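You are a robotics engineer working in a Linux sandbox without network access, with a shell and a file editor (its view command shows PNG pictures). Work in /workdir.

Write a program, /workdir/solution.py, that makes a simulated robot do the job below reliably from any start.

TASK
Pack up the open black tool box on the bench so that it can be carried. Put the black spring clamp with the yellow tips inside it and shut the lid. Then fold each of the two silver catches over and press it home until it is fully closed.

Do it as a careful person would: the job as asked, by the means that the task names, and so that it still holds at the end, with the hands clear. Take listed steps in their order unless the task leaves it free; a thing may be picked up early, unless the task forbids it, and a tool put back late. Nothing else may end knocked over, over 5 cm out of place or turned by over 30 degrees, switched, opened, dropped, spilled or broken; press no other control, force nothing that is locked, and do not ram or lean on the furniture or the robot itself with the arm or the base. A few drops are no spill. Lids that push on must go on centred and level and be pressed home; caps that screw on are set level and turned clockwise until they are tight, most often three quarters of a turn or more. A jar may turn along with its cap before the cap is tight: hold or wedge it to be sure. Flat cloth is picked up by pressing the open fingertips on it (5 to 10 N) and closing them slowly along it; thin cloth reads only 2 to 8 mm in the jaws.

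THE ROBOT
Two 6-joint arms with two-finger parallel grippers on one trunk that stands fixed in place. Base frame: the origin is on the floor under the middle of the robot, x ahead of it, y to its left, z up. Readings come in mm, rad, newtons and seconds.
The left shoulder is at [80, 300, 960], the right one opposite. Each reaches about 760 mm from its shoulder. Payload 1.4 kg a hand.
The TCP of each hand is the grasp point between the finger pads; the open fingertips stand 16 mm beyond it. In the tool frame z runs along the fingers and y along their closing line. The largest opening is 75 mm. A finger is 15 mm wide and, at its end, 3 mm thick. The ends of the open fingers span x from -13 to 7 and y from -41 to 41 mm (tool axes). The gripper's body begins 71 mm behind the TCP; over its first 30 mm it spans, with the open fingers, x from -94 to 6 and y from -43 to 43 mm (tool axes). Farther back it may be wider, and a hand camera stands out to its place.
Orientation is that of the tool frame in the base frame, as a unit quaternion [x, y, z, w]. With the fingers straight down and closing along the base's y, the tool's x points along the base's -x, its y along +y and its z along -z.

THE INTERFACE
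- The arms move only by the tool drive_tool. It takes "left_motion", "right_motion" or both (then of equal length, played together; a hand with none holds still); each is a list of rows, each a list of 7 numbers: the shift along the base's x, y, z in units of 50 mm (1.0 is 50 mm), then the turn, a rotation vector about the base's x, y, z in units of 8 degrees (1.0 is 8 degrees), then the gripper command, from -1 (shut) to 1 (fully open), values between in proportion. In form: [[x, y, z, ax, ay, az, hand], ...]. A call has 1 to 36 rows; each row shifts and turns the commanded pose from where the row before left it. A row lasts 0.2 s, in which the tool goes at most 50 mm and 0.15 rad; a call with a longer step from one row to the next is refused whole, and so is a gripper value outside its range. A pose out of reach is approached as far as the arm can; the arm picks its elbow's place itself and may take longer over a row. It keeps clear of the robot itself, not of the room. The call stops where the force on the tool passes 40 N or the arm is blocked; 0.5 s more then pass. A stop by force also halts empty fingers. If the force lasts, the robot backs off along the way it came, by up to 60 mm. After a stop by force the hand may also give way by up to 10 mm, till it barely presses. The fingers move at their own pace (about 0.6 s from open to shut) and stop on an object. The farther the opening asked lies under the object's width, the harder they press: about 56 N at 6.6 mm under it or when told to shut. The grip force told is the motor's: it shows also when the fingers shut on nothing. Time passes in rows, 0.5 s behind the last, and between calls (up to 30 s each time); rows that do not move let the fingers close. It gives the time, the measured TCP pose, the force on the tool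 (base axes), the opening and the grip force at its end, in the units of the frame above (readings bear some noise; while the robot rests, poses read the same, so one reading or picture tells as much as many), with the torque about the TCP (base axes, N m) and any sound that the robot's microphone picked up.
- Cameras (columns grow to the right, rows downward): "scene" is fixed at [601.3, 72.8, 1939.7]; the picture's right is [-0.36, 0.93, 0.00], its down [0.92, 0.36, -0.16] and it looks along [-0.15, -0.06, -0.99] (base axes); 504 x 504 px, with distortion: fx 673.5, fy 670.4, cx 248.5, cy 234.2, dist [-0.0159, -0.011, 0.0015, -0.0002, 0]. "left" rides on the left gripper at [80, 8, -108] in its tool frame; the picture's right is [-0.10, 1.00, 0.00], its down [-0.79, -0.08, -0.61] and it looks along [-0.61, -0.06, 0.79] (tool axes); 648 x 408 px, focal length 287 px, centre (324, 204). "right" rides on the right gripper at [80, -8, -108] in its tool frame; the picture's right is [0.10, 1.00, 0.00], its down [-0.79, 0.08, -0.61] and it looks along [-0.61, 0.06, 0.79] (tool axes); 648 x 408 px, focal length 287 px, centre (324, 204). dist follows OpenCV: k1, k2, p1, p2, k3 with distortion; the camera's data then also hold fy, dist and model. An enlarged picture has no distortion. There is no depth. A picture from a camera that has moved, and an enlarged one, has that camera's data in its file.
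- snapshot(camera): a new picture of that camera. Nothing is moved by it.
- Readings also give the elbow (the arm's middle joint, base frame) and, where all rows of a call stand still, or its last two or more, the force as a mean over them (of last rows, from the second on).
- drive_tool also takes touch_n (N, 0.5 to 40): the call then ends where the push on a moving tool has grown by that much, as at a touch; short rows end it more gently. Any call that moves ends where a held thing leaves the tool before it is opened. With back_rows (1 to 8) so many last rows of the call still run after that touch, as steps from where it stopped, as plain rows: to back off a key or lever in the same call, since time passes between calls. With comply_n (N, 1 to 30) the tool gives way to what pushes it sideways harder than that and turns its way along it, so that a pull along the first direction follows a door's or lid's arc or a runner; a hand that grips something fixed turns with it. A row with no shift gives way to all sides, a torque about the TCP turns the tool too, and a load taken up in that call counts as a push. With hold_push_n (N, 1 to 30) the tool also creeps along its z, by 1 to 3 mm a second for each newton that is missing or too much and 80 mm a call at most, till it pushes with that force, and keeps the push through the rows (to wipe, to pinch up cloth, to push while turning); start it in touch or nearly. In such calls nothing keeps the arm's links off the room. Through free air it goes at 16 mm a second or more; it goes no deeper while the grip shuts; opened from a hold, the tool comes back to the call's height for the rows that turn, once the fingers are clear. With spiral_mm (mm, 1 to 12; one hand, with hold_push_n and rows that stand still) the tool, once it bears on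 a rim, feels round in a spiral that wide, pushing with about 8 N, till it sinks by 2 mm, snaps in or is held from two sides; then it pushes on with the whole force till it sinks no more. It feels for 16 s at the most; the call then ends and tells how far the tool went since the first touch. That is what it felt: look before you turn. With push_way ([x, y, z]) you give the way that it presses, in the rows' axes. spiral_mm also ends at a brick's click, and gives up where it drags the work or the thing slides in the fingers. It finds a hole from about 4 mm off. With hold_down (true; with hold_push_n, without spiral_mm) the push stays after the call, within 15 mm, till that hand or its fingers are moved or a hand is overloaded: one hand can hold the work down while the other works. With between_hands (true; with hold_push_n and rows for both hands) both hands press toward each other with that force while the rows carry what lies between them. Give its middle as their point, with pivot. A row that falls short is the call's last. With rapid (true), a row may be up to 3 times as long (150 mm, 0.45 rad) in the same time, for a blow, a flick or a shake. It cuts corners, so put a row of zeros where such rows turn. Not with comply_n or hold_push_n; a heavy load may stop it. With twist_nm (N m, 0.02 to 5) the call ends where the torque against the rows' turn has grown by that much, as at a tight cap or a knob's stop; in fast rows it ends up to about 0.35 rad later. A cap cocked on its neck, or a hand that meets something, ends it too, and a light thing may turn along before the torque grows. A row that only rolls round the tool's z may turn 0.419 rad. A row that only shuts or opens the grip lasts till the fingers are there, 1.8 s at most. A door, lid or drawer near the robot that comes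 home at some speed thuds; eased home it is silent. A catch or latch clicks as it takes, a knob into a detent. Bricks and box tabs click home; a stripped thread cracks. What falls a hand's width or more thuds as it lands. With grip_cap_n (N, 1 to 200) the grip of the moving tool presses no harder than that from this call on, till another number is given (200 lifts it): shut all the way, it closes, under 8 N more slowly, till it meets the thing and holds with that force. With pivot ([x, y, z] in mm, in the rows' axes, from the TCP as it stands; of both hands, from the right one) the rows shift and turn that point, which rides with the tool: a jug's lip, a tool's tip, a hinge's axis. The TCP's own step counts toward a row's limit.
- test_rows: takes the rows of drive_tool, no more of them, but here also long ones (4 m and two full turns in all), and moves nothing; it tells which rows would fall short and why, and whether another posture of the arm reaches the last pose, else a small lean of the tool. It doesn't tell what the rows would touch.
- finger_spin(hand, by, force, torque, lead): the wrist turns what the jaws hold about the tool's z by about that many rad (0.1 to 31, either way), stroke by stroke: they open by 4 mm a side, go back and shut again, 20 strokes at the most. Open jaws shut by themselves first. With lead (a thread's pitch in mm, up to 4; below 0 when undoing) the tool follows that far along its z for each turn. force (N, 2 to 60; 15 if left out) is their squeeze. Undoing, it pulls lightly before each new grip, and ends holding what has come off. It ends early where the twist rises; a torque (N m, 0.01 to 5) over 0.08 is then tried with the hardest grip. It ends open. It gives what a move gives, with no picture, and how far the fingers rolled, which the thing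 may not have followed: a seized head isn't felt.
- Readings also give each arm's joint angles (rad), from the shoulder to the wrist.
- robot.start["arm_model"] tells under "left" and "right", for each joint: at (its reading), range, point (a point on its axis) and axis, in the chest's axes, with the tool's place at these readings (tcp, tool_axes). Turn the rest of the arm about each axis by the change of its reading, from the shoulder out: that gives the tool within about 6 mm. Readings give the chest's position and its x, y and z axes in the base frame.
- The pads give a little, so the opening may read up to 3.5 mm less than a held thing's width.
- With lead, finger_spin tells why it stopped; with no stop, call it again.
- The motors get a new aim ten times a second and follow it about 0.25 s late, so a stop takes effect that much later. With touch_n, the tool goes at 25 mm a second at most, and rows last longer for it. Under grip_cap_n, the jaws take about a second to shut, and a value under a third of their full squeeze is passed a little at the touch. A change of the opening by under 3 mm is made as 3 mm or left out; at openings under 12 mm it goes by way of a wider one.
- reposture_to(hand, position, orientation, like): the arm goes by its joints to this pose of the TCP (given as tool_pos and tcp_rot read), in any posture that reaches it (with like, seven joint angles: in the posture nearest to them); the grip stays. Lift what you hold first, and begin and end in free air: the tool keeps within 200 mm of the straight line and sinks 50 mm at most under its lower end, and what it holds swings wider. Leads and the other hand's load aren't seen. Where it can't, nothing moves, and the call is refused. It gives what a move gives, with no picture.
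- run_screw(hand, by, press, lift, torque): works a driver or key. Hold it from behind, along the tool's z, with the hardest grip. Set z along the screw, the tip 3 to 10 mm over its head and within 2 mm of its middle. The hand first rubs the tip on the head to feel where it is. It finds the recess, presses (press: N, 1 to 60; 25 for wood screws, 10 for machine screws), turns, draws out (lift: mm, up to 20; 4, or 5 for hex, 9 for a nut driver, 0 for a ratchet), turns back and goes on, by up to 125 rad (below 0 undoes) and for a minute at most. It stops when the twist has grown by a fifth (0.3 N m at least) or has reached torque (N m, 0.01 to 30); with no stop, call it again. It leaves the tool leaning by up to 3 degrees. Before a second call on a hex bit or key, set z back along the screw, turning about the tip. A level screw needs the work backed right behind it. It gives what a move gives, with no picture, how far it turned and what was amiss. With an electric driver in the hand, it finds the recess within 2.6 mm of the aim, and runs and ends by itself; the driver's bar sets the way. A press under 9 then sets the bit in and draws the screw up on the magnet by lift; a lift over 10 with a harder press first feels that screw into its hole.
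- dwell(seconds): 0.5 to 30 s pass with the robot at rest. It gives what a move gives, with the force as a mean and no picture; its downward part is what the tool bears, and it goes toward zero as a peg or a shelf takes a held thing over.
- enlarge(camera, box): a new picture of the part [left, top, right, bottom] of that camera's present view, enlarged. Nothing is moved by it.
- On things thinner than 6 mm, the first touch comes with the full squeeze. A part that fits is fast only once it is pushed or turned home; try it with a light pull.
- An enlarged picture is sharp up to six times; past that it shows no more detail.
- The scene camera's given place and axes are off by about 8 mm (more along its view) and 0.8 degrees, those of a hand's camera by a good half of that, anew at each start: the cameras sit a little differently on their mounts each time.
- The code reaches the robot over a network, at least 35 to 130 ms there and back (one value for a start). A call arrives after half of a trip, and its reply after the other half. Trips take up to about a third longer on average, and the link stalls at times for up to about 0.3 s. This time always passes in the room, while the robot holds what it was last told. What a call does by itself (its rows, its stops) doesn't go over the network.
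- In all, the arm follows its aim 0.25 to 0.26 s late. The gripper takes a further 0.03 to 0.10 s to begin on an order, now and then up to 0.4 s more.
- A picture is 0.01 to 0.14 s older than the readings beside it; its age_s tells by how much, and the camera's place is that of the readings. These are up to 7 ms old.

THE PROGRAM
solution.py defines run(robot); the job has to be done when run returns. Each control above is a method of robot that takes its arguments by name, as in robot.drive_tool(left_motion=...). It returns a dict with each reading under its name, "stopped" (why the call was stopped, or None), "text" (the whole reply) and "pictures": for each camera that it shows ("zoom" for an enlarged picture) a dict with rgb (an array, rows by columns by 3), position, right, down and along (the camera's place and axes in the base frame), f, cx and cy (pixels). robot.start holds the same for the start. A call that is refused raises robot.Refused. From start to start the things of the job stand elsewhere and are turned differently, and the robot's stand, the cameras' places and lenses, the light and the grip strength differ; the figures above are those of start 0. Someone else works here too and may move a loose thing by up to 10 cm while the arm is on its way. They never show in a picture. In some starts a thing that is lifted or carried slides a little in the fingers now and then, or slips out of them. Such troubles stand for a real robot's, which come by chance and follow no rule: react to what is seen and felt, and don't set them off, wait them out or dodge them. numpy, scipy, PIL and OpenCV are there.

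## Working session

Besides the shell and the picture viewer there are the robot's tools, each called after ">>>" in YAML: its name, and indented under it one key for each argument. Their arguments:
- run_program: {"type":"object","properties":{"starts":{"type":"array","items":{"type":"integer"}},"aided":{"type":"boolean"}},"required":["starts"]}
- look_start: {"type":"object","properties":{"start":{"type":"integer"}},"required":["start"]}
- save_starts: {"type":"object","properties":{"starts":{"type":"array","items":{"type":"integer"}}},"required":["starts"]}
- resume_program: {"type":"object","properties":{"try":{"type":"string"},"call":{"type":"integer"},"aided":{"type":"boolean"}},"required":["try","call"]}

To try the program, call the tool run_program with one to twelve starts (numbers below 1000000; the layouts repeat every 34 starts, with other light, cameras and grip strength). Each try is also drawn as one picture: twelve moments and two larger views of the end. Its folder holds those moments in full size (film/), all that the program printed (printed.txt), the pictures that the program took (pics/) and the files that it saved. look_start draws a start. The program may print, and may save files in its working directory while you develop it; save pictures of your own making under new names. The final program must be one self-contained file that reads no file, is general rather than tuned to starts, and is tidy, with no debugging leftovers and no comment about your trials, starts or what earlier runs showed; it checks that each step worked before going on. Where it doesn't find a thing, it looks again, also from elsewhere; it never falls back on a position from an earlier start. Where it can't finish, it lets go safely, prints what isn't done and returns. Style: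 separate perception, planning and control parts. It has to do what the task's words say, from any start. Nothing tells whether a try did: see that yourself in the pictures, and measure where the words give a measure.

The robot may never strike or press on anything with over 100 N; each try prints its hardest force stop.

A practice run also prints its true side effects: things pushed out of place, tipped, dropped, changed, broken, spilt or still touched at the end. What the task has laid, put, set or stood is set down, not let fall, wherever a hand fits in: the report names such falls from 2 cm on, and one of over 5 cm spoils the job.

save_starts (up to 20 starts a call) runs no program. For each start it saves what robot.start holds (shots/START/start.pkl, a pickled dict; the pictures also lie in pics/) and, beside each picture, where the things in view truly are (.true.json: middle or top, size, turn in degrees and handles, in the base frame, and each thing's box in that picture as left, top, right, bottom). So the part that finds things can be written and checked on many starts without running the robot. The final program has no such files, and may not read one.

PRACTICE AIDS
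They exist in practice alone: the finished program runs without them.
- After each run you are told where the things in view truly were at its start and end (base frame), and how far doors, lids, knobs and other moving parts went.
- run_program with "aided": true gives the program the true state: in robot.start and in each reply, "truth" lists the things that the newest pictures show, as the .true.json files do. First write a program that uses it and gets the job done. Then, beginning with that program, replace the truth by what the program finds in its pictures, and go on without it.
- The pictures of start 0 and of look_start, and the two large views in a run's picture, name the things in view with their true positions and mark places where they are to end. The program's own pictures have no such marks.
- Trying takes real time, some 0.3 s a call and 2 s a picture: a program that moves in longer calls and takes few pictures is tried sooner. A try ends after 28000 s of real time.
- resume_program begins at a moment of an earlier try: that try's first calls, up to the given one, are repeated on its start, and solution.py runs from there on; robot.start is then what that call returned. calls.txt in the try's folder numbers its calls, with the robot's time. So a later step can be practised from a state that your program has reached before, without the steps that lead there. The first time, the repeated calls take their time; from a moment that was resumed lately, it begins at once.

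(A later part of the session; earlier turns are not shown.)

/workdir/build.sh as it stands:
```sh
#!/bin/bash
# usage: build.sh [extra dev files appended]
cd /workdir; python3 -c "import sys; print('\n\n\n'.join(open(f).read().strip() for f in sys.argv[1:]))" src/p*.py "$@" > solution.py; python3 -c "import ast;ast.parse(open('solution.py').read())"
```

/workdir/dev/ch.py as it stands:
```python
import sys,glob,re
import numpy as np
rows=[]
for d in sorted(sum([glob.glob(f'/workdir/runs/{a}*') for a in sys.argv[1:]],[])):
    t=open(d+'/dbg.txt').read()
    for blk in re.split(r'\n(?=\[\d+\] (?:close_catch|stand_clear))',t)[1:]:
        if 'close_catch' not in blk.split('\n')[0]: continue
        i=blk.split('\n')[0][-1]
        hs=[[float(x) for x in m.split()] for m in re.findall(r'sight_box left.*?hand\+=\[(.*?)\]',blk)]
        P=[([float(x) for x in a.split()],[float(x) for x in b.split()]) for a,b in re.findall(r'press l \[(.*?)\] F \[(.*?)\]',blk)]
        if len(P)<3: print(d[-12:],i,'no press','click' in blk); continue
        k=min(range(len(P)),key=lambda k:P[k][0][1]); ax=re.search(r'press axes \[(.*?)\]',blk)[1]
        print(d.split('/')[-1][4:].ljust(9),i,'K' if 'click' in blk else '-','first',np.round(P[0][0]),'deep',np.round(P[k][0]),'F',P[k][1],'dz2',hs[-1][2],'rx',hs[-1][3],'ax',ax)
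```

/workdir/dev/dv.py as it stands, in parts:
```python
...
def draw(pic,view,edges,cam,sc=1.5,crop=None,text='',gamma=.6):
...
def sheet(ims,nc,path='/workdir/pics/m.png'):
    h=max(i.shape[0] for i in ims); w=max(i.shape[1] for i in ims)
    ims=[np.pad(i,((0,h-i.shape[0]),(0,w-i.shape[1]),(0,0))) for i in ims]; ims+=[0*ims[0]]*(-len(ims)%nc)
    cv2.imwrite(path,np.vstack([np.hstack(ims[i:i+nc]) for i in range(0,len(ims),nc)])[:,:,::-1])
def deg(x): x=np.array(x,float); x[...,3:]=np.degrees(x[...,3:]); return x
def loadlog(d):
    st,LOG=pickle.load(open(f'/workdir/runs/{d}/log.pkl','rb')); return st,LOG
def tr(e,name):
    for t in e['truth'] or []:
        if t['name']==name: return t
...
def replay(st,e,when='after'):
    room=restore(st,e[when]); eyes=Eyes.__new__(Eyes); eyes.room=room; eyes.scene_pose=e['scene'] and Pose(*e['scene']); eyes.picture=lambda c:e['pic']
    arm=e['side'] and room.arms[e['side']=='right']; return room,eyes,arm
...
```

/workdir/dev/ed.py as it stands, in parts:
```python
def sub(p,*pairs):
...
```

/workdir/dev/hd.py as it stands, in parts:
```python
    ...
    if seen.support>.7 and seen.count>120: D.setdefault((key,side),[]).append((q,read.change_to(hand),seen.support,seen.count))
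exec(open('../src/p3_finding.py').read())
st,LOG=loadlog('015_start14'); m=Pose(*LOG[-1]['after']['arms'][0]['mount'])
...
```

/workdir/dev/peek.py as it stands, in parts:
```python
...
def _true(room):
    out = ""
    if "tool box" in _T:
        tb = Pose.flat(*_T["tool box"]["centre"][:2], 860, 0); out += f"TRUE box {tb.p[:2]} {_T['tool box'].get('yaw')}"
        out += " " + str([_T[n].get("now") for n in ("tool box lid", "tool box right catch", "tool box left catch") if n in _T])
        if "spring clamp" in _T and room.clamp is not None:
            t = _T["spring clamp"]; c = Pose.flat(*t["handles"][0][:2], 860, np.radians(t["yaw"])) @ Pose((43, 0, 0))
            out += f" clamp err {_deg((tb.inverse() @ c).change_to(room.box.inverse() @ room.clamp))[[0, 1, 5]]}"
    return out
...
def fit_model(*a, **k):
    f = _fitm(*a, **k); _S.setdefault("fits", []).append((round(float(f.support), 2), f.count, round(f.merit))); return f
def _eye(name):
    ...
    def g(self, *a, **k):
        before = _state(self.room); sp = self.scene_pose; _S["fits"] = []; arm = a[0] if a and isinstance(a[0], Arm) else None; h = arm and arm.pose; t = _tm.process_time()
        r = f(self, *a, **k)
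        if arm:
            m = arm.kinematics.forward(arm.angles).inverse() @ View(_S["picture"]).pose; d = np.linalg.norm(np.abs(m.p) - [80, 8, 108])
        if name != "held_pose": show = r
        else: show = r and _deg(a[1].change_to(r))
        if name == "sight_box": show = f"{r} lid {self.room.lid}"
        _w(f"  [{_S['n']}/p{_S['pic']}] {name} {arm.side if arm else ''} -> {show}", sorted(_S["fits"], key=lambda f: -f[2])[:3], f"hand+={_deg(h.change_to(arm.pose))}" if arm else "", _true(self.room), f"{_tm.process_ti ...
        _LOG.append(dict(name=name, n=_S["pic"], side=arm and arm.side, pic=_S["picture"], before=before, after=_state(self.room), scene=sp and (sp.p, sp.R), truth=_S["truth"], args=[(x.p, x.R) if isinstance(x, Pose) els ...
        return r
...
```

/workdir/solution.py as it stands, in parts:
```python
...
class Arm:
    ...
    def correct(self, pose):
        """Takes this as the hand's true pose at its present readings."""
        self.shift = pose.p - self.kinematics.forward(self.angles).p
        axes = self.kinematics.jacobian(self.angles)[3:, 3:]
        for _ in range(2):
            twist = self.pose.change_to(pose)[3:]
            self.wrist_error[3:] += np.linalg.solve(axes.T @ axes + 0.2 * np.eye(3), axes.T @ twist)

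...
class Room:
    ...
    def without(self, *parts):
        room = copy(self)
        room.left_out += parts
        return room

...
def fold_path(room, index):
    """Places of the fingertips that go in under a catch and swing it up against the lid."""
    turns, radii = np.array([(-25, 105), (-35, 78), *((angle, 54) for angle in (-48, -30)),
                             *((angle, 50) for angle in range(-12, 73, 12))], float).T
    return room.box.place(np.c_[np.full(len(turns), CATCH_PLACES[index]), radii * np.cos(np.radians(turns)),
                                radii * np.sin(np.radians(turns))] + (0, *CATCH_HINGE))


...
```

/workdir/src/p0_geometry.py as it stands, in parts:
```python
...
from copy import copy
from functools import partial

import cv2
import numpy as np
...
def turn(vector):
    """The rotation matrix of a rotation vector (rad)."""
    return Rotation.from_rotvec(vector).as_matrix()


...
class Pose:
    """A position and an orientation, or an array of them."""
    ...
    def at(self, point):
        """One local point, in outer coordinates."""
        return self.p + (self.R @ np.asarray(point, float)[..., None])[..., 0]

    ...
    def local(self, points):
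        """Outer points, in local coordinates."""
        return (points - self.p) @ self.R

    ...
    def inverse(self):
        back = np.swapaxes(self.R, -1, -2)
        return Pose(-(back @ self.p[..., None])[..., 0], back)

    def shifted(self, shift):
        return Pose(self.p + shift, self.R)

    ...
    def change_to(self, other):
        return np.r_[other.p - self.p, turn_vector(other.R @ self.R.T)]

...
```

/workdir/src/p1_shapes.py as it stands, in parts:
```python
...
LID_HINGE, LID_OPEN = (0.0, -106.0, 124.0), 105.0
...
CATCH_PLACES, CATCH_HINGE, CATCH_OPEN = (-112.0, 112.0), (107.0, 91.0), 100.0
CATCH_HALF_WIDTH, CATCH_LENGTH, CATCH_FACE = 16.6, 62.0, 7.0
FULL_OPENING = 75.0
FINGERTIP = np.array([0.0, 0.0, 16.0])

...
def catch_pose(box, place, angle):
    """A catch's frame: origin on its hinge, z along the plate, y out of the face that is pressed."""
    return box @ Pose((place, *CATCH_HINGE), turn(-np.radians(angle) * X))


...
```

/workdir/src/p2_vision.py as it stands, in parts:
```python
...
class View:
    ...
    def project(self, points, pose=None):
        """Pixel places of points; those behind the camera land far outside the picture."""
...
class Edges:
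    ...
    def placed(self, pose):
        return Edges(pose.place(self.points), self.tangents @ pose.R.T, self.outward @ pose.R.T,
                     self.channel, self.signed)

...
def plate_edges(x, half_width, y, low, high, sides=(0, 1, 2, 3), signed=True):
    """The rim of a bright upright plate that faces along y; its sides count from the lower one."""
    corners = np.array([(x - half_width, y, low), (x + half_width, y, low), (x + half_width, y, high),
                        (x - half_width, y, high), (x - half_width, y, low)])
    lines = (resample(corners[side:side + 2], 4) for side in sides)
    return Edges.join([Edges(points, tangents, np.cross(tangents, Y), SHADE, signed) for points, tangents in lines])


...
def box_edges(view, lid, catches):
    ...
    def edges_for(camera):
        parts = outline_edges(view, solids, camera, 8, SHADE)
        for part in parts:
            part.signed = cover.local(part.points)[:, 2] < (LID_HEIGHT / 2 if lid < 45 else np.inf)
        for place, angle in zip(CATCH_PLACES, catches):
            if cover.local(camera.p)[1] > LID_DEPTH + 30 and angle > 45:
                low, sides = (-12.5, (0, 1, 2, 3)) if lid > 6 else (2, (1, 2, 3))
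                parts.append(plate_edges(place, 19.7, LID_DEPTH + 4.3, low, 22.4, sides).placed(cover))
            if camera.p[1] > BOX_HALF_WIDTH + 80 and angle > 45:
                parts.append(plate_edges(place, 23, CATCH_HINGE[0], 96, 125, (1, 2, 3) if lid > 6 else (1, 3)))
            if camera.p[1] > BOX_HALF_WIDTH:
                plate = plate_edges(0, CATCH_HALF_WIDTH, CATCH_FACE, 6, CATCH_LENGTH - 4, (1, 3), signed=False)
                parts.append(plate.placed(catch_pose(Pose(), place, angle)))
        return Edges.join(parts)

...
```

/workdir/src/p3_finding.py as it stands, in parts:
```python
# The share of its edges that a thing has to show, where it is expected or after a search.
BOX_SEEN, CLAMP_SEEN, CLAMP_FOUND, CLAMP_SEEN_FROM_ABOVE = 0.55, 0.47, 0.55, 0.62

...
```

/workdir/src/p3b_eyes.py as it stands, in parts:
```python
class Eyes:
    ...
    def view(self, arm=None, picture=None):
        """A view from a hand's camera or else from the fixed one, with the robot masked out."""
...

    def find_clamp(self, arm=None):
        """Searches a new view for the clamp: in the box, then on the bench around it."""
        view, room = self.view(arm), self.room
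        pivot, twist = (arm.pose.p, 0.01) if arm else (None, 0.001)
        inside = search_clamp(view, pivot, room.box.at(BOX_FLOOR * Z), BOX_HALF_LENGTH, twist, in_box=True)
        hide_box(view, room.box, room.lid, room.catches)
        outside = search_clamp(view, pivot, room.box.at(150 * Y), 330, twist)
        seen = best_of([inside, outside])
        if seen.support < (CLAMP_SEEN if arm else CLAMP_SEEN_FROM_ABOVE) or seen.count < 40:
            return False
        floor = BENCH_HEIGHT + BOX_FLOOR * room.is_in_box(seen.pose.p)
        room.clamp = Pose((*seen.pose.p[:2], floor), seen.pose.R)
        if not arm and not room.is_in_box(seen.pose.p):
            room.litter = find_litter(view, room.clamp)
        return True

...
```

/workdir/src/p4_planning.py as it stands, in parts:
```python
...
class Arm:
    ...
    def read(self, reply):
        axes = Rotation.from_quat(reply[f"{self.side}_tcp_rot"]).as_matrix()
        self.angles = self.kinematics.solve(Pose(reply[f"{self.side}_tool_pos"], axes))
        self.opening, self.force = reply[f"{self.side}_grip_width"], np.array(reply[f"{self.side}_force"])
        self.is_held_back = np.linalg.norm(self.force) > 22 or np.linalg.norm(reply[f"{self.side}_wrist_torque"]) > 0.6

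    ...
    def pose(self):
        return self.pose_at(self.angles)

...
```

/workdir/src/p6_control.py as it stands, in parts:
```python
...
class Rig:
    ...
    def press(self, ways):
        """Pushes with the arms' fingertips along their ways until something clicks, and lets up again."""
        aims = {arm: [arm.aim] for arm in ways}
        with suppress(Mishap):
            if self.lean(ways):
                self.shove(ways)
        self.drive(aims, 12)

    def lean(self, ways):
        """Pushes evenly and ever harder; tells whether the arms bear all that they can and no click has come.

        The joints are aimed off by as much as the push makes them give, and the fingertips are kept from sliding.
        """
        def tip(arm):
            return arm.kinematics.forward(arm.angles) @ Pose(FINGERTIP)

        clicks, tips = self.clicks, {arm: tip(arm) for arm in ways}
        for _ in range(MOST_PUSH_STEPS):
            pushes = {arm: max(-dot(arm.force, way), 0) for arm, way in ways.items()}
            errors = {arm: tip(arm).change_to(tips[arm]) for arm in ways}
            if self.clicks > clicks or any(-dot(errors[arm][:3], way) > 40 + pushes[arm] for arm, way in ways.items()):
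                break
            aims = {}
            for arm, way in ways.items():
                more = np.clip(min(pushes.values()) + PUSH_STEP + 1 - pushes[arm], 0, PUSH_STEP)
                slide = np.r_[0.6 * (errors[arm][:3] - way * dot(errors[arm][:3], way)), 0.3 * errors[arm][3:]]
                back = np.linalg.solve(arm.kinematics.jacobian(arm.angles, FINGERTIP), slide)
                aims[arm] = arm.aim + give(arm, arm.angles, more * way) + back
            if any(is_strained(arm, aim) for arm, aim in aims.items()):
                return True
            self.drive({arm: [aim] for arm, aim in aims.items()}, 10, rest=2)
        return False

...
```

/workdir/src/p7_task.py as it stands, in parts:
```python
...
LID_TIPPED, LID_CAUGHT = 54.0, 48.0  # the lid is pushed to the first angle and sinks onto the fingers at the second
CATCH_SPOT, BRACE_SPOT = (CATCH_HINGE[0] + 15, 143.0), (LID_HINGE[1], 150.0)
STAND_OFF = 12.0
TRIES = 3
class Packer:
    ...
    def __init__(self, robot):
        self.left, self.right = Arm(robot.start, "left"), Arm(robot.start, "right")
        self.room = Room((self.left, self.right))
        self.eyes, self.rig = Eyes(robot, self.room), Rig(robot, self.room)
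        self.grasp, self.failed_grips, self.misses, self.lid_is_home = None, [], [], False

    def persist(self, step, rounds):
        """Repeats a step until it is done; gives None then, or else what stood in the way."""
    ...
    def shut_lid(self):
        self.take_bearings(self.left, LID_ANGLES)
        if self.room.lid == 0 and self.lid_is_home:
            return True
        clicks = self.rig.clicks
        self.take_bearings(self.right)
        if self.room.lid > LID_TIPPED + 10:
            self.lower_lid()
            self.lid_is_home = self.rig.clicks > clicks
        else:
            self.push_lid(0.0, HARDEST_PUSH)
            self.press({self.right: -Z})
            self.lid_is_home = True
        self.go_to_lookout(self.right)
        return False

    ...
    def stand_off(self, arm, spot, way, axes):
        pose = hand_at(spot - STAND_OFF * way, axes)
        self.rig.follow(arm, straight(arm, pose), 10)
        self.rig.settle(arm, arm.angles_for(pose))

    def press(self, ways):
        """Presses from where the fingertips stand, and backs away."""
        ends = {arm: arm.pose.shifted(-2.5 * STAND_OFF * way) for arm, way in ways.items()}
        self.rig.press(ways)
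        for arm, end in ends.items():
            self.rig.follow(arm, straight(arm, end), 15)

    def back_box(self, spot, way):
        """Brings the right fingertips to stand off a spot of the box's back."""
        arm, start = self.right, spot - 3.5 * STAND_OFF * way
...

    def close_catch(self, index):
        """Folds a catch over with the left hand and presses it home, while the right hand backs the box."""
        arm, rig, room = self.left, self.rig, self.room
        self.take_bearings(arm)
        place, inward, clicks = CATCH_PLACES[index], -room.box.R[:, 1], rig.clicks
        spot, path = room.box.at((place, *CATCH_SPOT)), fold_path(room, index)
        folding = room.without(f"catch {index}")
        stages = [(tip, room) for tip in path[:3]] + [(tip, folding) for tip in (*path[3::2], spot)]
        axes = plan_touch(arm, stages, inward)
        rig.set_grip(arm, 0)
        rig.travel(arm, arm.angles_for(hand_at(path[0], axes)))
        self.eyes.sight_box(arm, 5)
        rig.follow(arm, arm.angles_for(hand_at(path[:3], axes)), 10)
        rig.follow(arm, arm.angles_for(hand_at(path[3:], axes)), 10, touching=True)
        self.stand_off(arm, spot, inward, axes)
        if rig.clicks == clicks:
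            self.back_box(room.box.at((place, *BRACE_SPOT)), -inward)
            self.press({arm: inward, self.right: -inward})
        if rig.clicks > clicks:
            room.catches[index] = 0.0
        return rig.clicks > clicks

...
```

```bash
cd /workdir && python3 dev/ch.py 025 026 027 028 033 034 | awk '$2==1' | sed 's/first.*deep//; s/dz2.*//' | tr -d '[],' | awk '{printf "%s %s y%s z%s F%s | ", $1,$3,$5,$6,$9; if(NR%4==0) print ""}'; echo; grep -n "HARDEST_PUSH =" src/*.py; sed -n 95,156p src/p4_planning.py; grep -n -A10 "^def straight\|^def hand_at\|^def give" src/p*.py | cut -d- -f3- | cut -c1-150
```

```text
start10 K y120. z147. F12.0 | start11 K y115. z140. F13.0 | start12 K y110. z142. F19.0 | start2 K y105. z139. F16.0 | 
start3 K y112. z141. F16.0 | start4 K y121. z147. F8.0 | start6 K y110. z144. F14.0 | start8 K y114. z149. F19.0 | 
start13 K y108. z141. F12.0 | start15 K y122. z146. F21.0 | start16 K y114. z142. F11.0 | start17 K y110. z143. F13.0 | 
start18 K y111. z142. F14.0 | start19 K y120. z146. F12.0 | start20 K y112. z141. F12.0 | start22 K y114. z145. F20.0 | 
start23 K y107. z143. F18.0 | start24 K y111. z143. F17.0 | start25 K y113. z143. F20.0 | start26 K y120. z148. F16.0 | 
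start27 K y121. z151. F13.0 | start29 K y110. z141. F14.0 | start30 K y118. z147. F17.0 | start32 K y111. z142. F15.0 | 
start33 K y121. z148. F18.0 | start0 K y114. z140. F18.0 | start1 K y121. z148. F18.0 | start14 K y116. z142. F14.0 | 
start28 K y112. z142. F14.0 | start5 K y111. z140. F12.0 | start9 K y124. z146. F10.0 | start101 K y109. z142. F17.0 | 
start102 K y114. z140. F14.0 | start103 K y109. z141. F10.0 | start104 K y112. z141. F17.0 | start105 K y113. z141. F16.0 | 
start106 K y121. z144. F13.0 | start107 K y110. z141. F18.0 | start108 K y114. z141. F9.0 | start109 K y123. z142. F14.0 | 
start110 K y119. z145. F17.0 | start111 K y112. z141. F17.0 | start112 K y112. z142. F12.0 | start113 K y114. z140. F15.0 | 
start114 K y117. z149. F10.0 | start115 K y108. z142. F14.0 | start117 K y121. z146. F16.0 | start118 K y112. z142. F17.0 | 
start119 K y108. z152. F13.0 | start120 K y117. z142. F13.0 | start121 K y117. z139. F13.0 | start122 K y117. z142. F13.0 | 
start123 K y122. z147. F12.0 | start124 K y118. z145. F15.0 | start125 K y120. z146. F14.0 | 
src/p4_planning.py:8:HARDEST_PUSH = 33.0  # N
def place_balls(pose, balls):
    centres = pose.place(balls[:, :3])
    return np.concatenate([centres, np.broadcast_to(balls[:, 3:], centres.shape[:-1] + (1,))], -1)


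def ball_gap(balls, others):
    """The least gap between two sets of balls."""
    apart = np.linalg.norm(balls[..., :, None, :3] - others[..., None, :, :3], axis=-1)
    return (apart - balls[..., :, None, 3] - others[..., None, :, 3]).min((-1, -2), initial=1e3)


def block_distance(points, low, high):
    """Signed distance from an upright block."""
    low, high = np.array(low), np.array(high)
    excess = np.abs(points - (low + high) / 2) - (high - low) / 2
    return np.linalg.norm(np.maximum(excess, 0), axis=-1) + np.minimum(excess.max(-1), 0)


class Arm:
    """What is known of one arm. `angles` are its readings and `aim` is the posture that it has been told to take.

    The hand truly lies off its readings by `shift` and by `wrist_error` in its last joints.
    """

    def __init__(self, start, side):
        self.side, self.kinematics = side, Kinematics(start, side)
        self.shift, self.wrist_error = np.zeros(3), np.zeros(6)
        self.read(start)
        self.aim, self.grip, self.load = self.angles, FULL_OPENING, NO_BALLS
        self.mount, self.mount_support = self.pose.inverse() @ View(start["pictures"][side]).pose, 0.0

    def read(self, reply):
        axes = Rotation.from_quat(reply[f"{self.side}_tcp_rot"]).as_matrix()
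        self.angles = self.kinematics.solve(Pose(reply[f"{self.side}_tool_pos"], axes))
        self.opening, self.force = reply[f"{self.side}_grip_width"], np.array(reply[f"{self.side}_force"])
        self.is_held_back = np.linalg.norm(self.force) > 22 or np.linalg.norm(reply[f"{self.side}_wrist_torque"]) > 0.6

    @property
    def pose(self):
        return self.pose_at(self.angles)

    def pose_at(self, angles):
        forward = self.kinematics.forward
        return Pose(forward(angles).p + self.shift, forward(angles + self.wrist_error).R)

    def angles_for(self, pose):
        axes = self.kinematics.forward(self.kinematics.solve(pose) - self.wrist_error).R
        return self.kinematics.solve(Pose(pose.p - self.shift, axes))

    def margin(self, angles):
        """How far the joints are from their limits, as read and truly: a nearly straight elbow bends the wrist more."""
        true = angles + self.wrist_error
        true[..., 3] += 0.036 / np.maximum(angles[..., 2], 0.1)
        return np.minimum(self.kinematics.margin(angles), self.kinematics.margin(true))

    def correct(self, pose):
        """Takes this as the hand's true pose at its present readings."""
        self.shift = pose.p - self.kinematics.forward(self.angles).p
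        axes = self.kinematics.jacobian(self.angles)[3:, 3:]
        for _ in range(2):
            twist = self.pose.change_to(pose)[3:]
            self.wrist_error[3:] += np.linalg.solve(axes.T @ axes + 0.2 * np.eye(3), axes.T @ twist)
src/p5_moves.py:15:def straight(arm, pose, step=8.0):
    """Postures that take the hand along a straight line to a pose."""
    change = arm.pose.change_to(pose)
    count = int(np.linalg.norm(change[:3]) / step) + 1
    return arm.angles_for(arm.pose.nudged(change * np.arange(1, count + 1)[:, None] / count))


def raised(arm, pose, height):
    """The posture above a pose, the tool leaning outward as little as the arm's reach asks."""
    _, normal = arm.kinematics.plane(arm.angles_for(pose)[0])
    leans = np.radians(np.arange(0, 50, 2))[:, None]

src/p5_moves.py:115:def hand_at_bench(axes, spot, opening):
    """Hand poses with a spot of the clamp between the pads and the lowest fingertip just above the bench,
    and how far the fingertips then reach past the spot."""
    lowest = ((finger_points(opening) - PAD_MIDDLE * X) @ axes[:, 2].T).min(0)
    along = (CLAMP_LEVEL + lowest - TIP_HEIGHT) / axes[:, 2, 2]
    return Pose(spot - PAD_MIDDLE * axes[..., 0] - along[:, None] * axes[..., 2], axes), FINGERTIP[2] - along


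def grasp_options(room, arm, grip):
    """Scored grasps at one place of the clamp. A hand that closes askew turns the clamp by that much."""
    x, y, heading, width, span, opening, merit = grip

src/p5_moves.py:241:def hand_at(places, axes, point=FINGERTIP):
    """The hand's pose with a point of it, by default the fingertips, at a place."""
    return Pose(places - axes @ point, axes)


def rank_axes(arm, stages, axes, merits, point=FINGERTIP):
    """The tool axes with which a point of the shut fingers gets through stages, and their scores.

    A stage is a place for that point and the room as it is then.
    """
    postures = [arm.angles_for(hand_at(place, axes, point)) for place, _ in stages]

src/p5_moves.py:262:def give(arm, angles, force):
    """How far the soft joints give when the fingertips push with a force."""
    return arm.kinematics.jacobian(angles, FINGERTIP)[:3].T @ force / STIFFNESS


def plan_touch(arm, stages, way, force=HARDEST_PUSH):
    """The tool's axes for taking the shut fingertips through stages and pushing along `way`, the stiffer the better."""
    axes = any_tool_axes(7.5)
    axes = axes[axes[..., 2] @ way > 0.4]
    best_score, best = -np.inf, None
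    for option, score in zip(*rank_axes(arm, stages, axes, 40 * axes[..., 2] @ way)):
```

```bash
cd /workdir/dev; export OMP_NUM_THREADS=1; cat > /tmp/pk3.py <<'E'
from dv import *
import sys
def lever_edges(low=-4,high=58):
    return plate_edges(0, CATCH_HALF_WIDTH, CATCH_FACE, low, high)
def fit_lever(view, guess):
    edges=lever_edges()
    def lever(x): return Pose(guess.p + x[..., :3], guess.R @ turn(x[..., 3:] * X))
    fit = fit_model(view, lambda camera: edges, lambda x: lever(x).inverse() @ view.pose, (4, 3, 4, 0.12))
    return lever(fit.x), fit, edges
ims=[]
for run in sys.argv[1:]:
    st,LOG=loadlog(run); es=[e for e in LOG if e['name']=='sight_box' and e['args'] and e['args'][0]==5.01]
    for e in es:
        room,eyes,arm=replay(st,e,'before'); tip=room.box.local(arm.pose.at(FINGERTIP)); k=int(tip[0]>0)
        v=eyes.view(arm); p,fit,ed=fit_lever(v,catch_pose(room.box,CATCH_PLACES[k],6.0))
        print(run,k,round(fit.support,2),fit.count,-fit.x[:3],round(6-np.degrees(fit.x[3]),1),'tip',tip-fit.x[:3], [tr(e,n)['now'] for n in ('tool box right catch','tool box left catch') if tr(e,n)])
        c=v.project(p.at((0,7,30))[None])[0]
        ims.append(draw(e['pic'],v,ed.placed(p),v.pose,2.2,(c[0]-75,c[1]-55,c[0]+75,c[1]+55),f'{run[9:]} {k}'))
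sheet(ims,4)
E
PYTHONPATH=.:$PYTHONPATH python3 /tmp/pk3.py 035_start113 035_start115 035_start13 035_start107
```

```text
035_start113 0 0.89 42 [-3.6 -0.7  5.8] 4.7 tip [-113.5  136.4  150.9] [3.8, 100.0]
035_start113 0 0.88 39 [-2.9 -2.8  4.3] 4.8 tip [-116.1  133.1  142.7] [3.8, 100.0]
035_start113 0 0.83 41 [-1.3 -2.7  4.7] 4.2 tip [-112.1  130.8  149.2] [3.8, 100.0]
035_start113 1 0.75 37 [-2.1 -0.1  1.6] 2.7 tip [109.1 131.9 141.9] [3.8, 3.8]
035_start115 0 0.88 43 [ 1.4  0.1 -4.9] 4.4 tip [-110.3  133.7  136.9] [3.8, 100.0]
035_start115 1 0.88 36 [ 2.3  0.4 -2.7] 3.6 tip [114.2 133.6 133. ] [0.0, 14.9]
035_start13 0 0.86 43 [ 1.2 -0.1 -4.4] 4.3 tip [-110.6  134.1  138. ] [3.8, 100.0]
035_start13 1 0.83 37 [ 1.4  0.  -4. ] 3.7 tip [113.4 132.9 132.2] [0.0, 13.4]
035_start107 0 0.86 41 [ 0.9 -2.  -0.6] 4.2 tip [-111.3  132.3  139.6] [3.8, 100.0]
035_start107 1 0.9 39 [-1.  -0.8 -1.8] 3.2 tip [110.2 132.2 142.1] [0.0, 3.8]
```

View /workdir/pics/m.png

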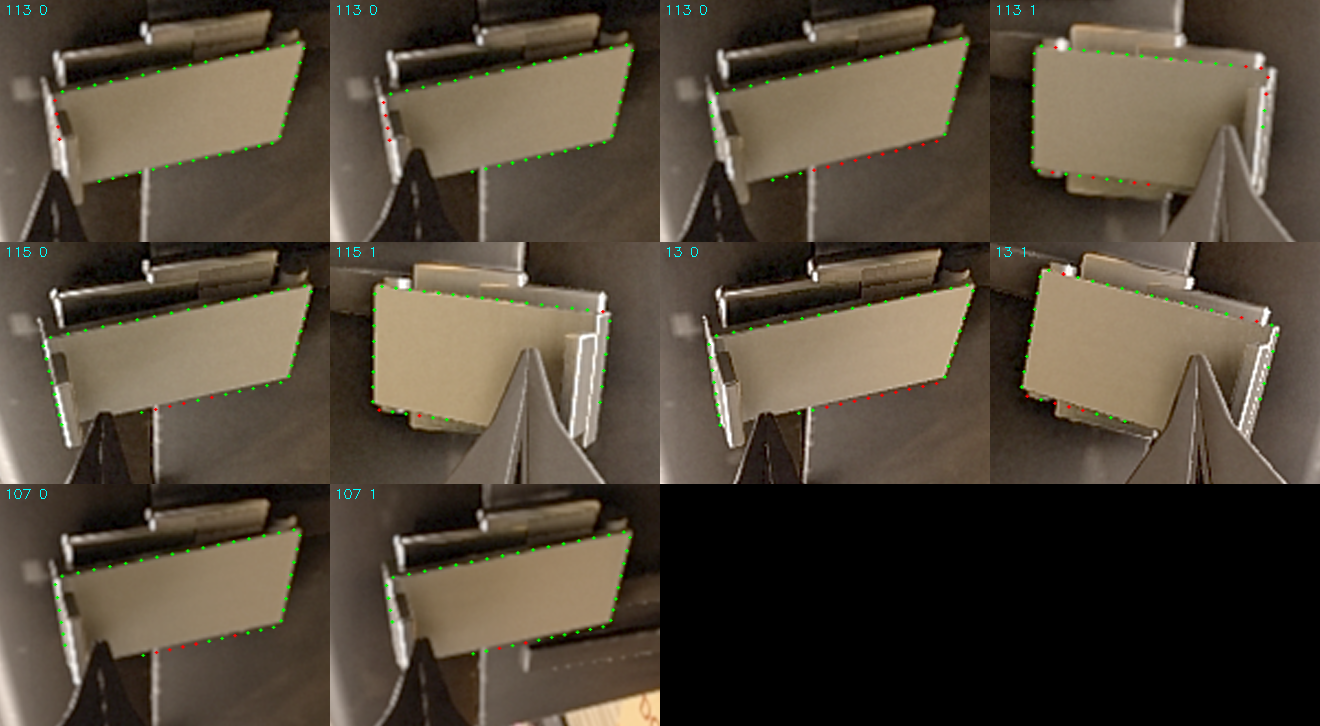

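```bash
cd /workdir && cat > dev/cj.py <<'E'
import sys,glob,re
import numpy as np
R=[]
for d in sorted(sum([glob.glob(f'/workdir/runs/{a}*') for a in sys.argv[1:]],[])):
    t=open(d+'/dbg.txt').read()
    for blk in re.split(r'\n(?=\[\d+\] (?:close_catch|stand_clear))',t)[1:]:
        if 'close_catch' not in blk.split('\n')[0] or 'press axes' not in blk: continue
        i=int(blk.split('\n')[0][-1]); pre=blk.split('press axes')[0]
        az=float(re.search(r'press axes \[(.*?)\]',blk)[1].split()[2])/100
        F=[float(m.split()[2])+16*az for m in re.findall(r'follow l at \[(.*?)\]',pre)]
        P=[float(a.split()[2]) for a in re.findall(r'press l \[(.*?)\]',blk)]
        R.append((i,F[2] if len(F)>2 else 0,F[3],F[4] if len(F)>4 else F[-1],F[-1],P[0],P[1],P[2],max(P[:4])))
R=np.array(R); np.set_printoptions(precision=1,suppress=True,linewidth=150)
print('cols: -, fold end, stand-off first, stand-off last, press1, press2, press3, max')
for i in (0,1):
    r=R[R[:,0]==i][:,1:]; print(i,len(r)); print(' mean',r.mean(0)); print(' sd  ',r.std(0)); print(' min ',r.min(0)); print(' max ',r.max(0))
E
python3 dev/cj.py 025 026 027 028 033 034 035; sed -n 54,104p src/p0_geometry.py
```

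```text
cols: -, fold end, stand-off first, stand-off last, press1, press2, press3, max
0 63
 mean [ 49.9 137.4 141.3 142.1 143.9 144.6 144.9 145.2]
 sd   [1.4 1.6 1.9 1.6 1.7 1.8 1.8 1.9]
 min  [ 44.9 134.8 136.8 137.8 138.1 137.8 137.8 138.1]
 max  [ 52.9 141.1 144.1 147.1 148.6 149.6 150.5 151.6]
1 59
 mean [ 45.4 131.  138.  140.8 143.1 143.4 143.3 143.8]
 sd   [ 3.3 11.4  3.   2.9  2.6  2.6  2.9  2.7]
 min  [ 35.9  48.9 130.8 133.8 135.7 138.4 138.3 138.4]
 max  [ 53.9 141.9 143.9 145.9 150.1 151.7 152.1 152.1]
class Pose:
    """A position and an orientation, or an array of them."""

    def __init__(self, position=(0, 0, 0), axes=np.eye(3)):
        self.p = np.asarray(position, float)
        self.R = np.asarray(axes, float)

    @staticmethod
    def flat(x, y, z, yaw):
        return Pose((x, y, z), turn(yaw * Z))

    @property
    def yaw(self):
        return np.arctan2(self.R[..., 1, 0], self.R[..., 0, 0])

    def at(self, point):
        """One local point, in outer coordinates."""
        return self.p + (self.R @ np.asarray(point, float)[..., None])[..., 0]

    def place(self, points):
        """A list of local points, in outer coordinates."""
        return self.p[..., None, :] + np.asarray(points, float) @ np.swapaxes(self.R, -1, -2)

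    def local(self, points):
        """Outer points, in local coordinates."""
        return (points - self.p) @ self.R

    def __matmul__(self, inner):
        return Pose(self.at(inner.p), self.R @ inner.R)

    def __getitem__(self, index):
        return Pose(self.p[index], np.broadcast_to(self.R, self.p.shape + (3,))[index])

    def inverse(self):
        back = np.swapaxes(self.R, -1, -2)
        return Pose(-(back @ self.p[..., None])[..., 0], back)

    def shifted(self, shift):
        return Pose(self.p + shift, self.R)

    def nudged(self, change):
        """Shifted by change[:3] and turned on the spot by change[3:], both in outer axes."""
        return Pose(self.p + change[..., :3], turn(change[..., 3:]) @ self.R)

    def change_to(self, other):
        return np.r_[other.p - self.p, turn_vector(other.R @ self.R.T)]

    def distance_to(self, other, radius):
        """How far at most the points within a radius go on the way to another pose."""
        change = self.change_to(other)
        return np.linalg.norm(change[:3]) + radius * np.linalg.norm(change[3:])
```

```bash
cd /workdir/dev && python3 - <<'E'
from ed import sub
sub('p1_shapes.py',
('CATCH_HALF_WIDTH, CATCH_LENGTH, CATCH_FACE = 16.6, 62.0, 7.0\n',
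 'CATCH_HALF_WIDTH, CATCH_LENGTH, CATCH_FACE = 16.6, 62.0, 7.0\nCATCH_PLATE, CATCH_FOLDED = (-4.0, 58.0), 6.0\n'))
sub('p2_vision.py',
('plate_edges(0, CATCH_HALF_WIDTH, CATCH_FACE, 6, CATCH_LENGTH - 4, (1, 3), signed=False)','plate_edges(0, CATCH_HALF_WIDTH, CATCH_FACE, 6, CATCH_PLATE[1], (1, 3), signed=False)'))
sub('p3_finding.py',
('BOX_SEEN, CLAMP_SEEN, CLAMP_FOUND, CLAMP_SEEN_FROM_ABOVE = 0.55, 0.47, 0.55, 0.62','BOX_SEEN, CATCH_SEEN, CLAMP_SEEN, CLAMP_FOUND, CLAMP_SEEN_FROM_ABOVE = 0.55, 0.6, 0.47, 0.55, 0.62'))
sub('p3b_eyes.py',
('''    def find_clamp(self, arm=None):''','''    def sight_catch(self, arm, index):
        """Sets a hand right by the plate of a folded catch, if it shows just ahead; tells by how much."""
        def camera_for(x):
            return (folded @ Pose(axes=turn(x[..., 3:] * X))).inverse() @ view.pose.shifted(x[..., :3])

        view, folded = self.view(arm), catch_pose(self.room.box, CATCH_PLACES[index], CATCH_FOLDED)
        edges = plate_edges(0, CATCH_HALF_WIDTH, CATCH_FACE, *CATCH_PLATE)
        fit = fit_model(view, lambda camera: edges, camera_for, (4, 3, 4, 0.12))
        if fit.support < CATCH_SEEN or fit.count < 25:
            return 0.0
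        arm.correct(arm.pose.shifted(fit.x[:3]))
        return np.linalg.norm(fit.x[:3])

    def find_clamp(self, arm=None):'''))
sub('p6_control.py',
('''    def press(self, ways):
        """Pushes with the arms' fingertips along their ways until something clicks, and lets up again."""''',
'''    def press(self, spots, ways):
        """Pushes with the arms' fingertips on their spots along their ways until something clicks, and lets up."""'''),
('if self.lean(ways):','if self.lean(spots, ways):'),
('def lean(self, ways):','def lean(self, spots, ways):'),
('and the fingertips are kept from sliding.','and the fingertips are kept on their lines.'),
('clicks, tips = self.clicks, {arm: tip(arm) for arm in ways}','clicks, tips = self.clicks, {arm: tip(arm).shifted(spots[arm] - arm.pose.at(FINGERTIP)) for arm in ways}'),
('> 40 + pushes[arm]','> 28 + pushes[arm]'))
sub('p7_task.py',
('''CATCH_SPOT, BRACE_SPOT = (CATCH_HINGE[0] + 15, 143.0), (LID_HINGE[1], 150.0)
''','''CATCH_SPOTS = [(CATCH_HINGE[0] + 15, height) for height in (138.0, 142.0, 134.0)]  # one for each press of a catch
BRACE_SPOT = (LID_HINGE[1], 148.0)
'''),
('''self.lid_is_home = None, [], [], False
''','''self.lid_is_home = None, [], [], False
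        self.catch_spots = [cycle(CATCH_SPOTS) for _ in CATCH_PLACES]
'''),
('self.press({self.right: -Z})','self.press({self.right: self.right.pose.at(FINGERTIP)}, {self.right: -Z})'),
('''    def press(self, ways):
        """Presses from where the fingertips stand, and backs away."""''','''    def press(self, spots, ways):
        """Presses on spots just ahead of the fingertips, and backs away."""'''),
('self.rig.press(ways)','self.rig.press(spots, ways)'),
('''        spot, path = room.box.at((place, *CATCH_SPOT)), fold_path(room, index)
        folding = room.without(f"catch {index}")
''','''        spot, brace = room.box.at((place, *next(self.catch_spots[index]))), room.box.at((place, *BRACE_SPOT))
        path, folding = fold_path(room, index), room.without(f"catch {index}")
'''),
('''        self.stand_off(arm, spot, inward, axes)
        if rig.clicks == clicks:
            self.back_box(room.box.at((place, *BRACE_SPOT)), -inward)
            self.press({arm: inward, self.right: -inward})
''','''        for _ in range(2):
            self.stand_off(arm, spot, inward, axes)
            if self.eyes.sight_catch(arm, index) < 3:
                break
        if rig.clicks == clicks:
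            self.back_box(brace, -inward)
            self.press({arm: spot, self.right: brace}, {arm: inward, self.right: -inward})
'''))
sub('p0_geometry.py',('from functools import partial\n','from functools import partial\nfrom itertools import cycle\n'))
E
cd ..; grep -n "CATCH_SPOT\b\|CATCH_LENGTH" src/*.py dev/t.py dev/t3.py dev/fake.py 2>/dev/null | cut -c1-140; ./build.sh; awk 'length>120' solution.py; ./build.sh dev/log.py; cd dev; export OMP_NUM_THREADS=1; cat > /tmp/pk4.py <<'E'
from dv import *
for run in ('035_start113','035_start115','035_start13','035_start107'):
    st,LOG=loadlog(run)
    for e in [e for e in LOG if e['name']=='sight_box' and e['args'] and e['args'][0]==5.01]:
        room,eyes,arm=replay(st,e,'before'); h=arm.pose; k=int(room.box.local(h.p)[0]>0); print(run,k,round(eyes.sight_catch(arm,k),1),deg(h.change_to(arm.pose)))
E
PYTHONPATH=.:$PYTHONPATH python3 /tmp/pk4.py
```

```text
src/p1_shapes.py:11:CATCH_HALF_WIDTH, CATCH_LENGTH, CATCH_FACE = 16.6, 62.0, 7.0
src/p3_finding.py:51:        plate = grid([-CATCH_HALF_WIDTH, CATCH_HALF_WIDTH], [CATCH_FACE], [0, CATCH_LENGTH])
src/p4_planning.py:207:                                                     (CATCH_HALF_WIDTH + 2, CATCH_FACE + 6, CATCH_LENGTH + 4))
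035_start113 0 6.9 [-3.6 -0.6  5.8  0.   0.   0. ]
035_start113 0 5.9 [-2.9 -2.8  4.3  0.   0.   0. ]
035_start113 0 5.6 [-1.3 -2.7  4.7  0.   0.   0. ]
035_start113 1 3.5 [-2.2 -2.6  0.9  0.   0.   0. ]
035_start115 0 5.1 [ 1.4  0.1 -4.9  0.   0.   0. ]
035_start115 1 3.6 [ 2.3  0.4 -2.7  0.   0.   0. ]
035_start13 0 4.6 [ 1.2 -0.1 -4.4  0.   0.   0. ]
035_start13 1 4.3 [ 1.4  0.  -4.   0.   0.   0. ]
035_start107 0 2.3 [ 0.9 -2.  -0.6  0.   0.   0. ]
035_start107 1 2.2 [-1.  -0.8 -1.8  0.   0.   0. ]
```

```bash
cd /workdir && sed -i 's/^BRACE_SPOT = (LID_HINGE\[1\], 148.0)/BRACE_SPOT = (LID_HINGE[1], 150.0)/' src/p7_task.py && ./build.sh dev/log.py
```

```text
(no output)
```

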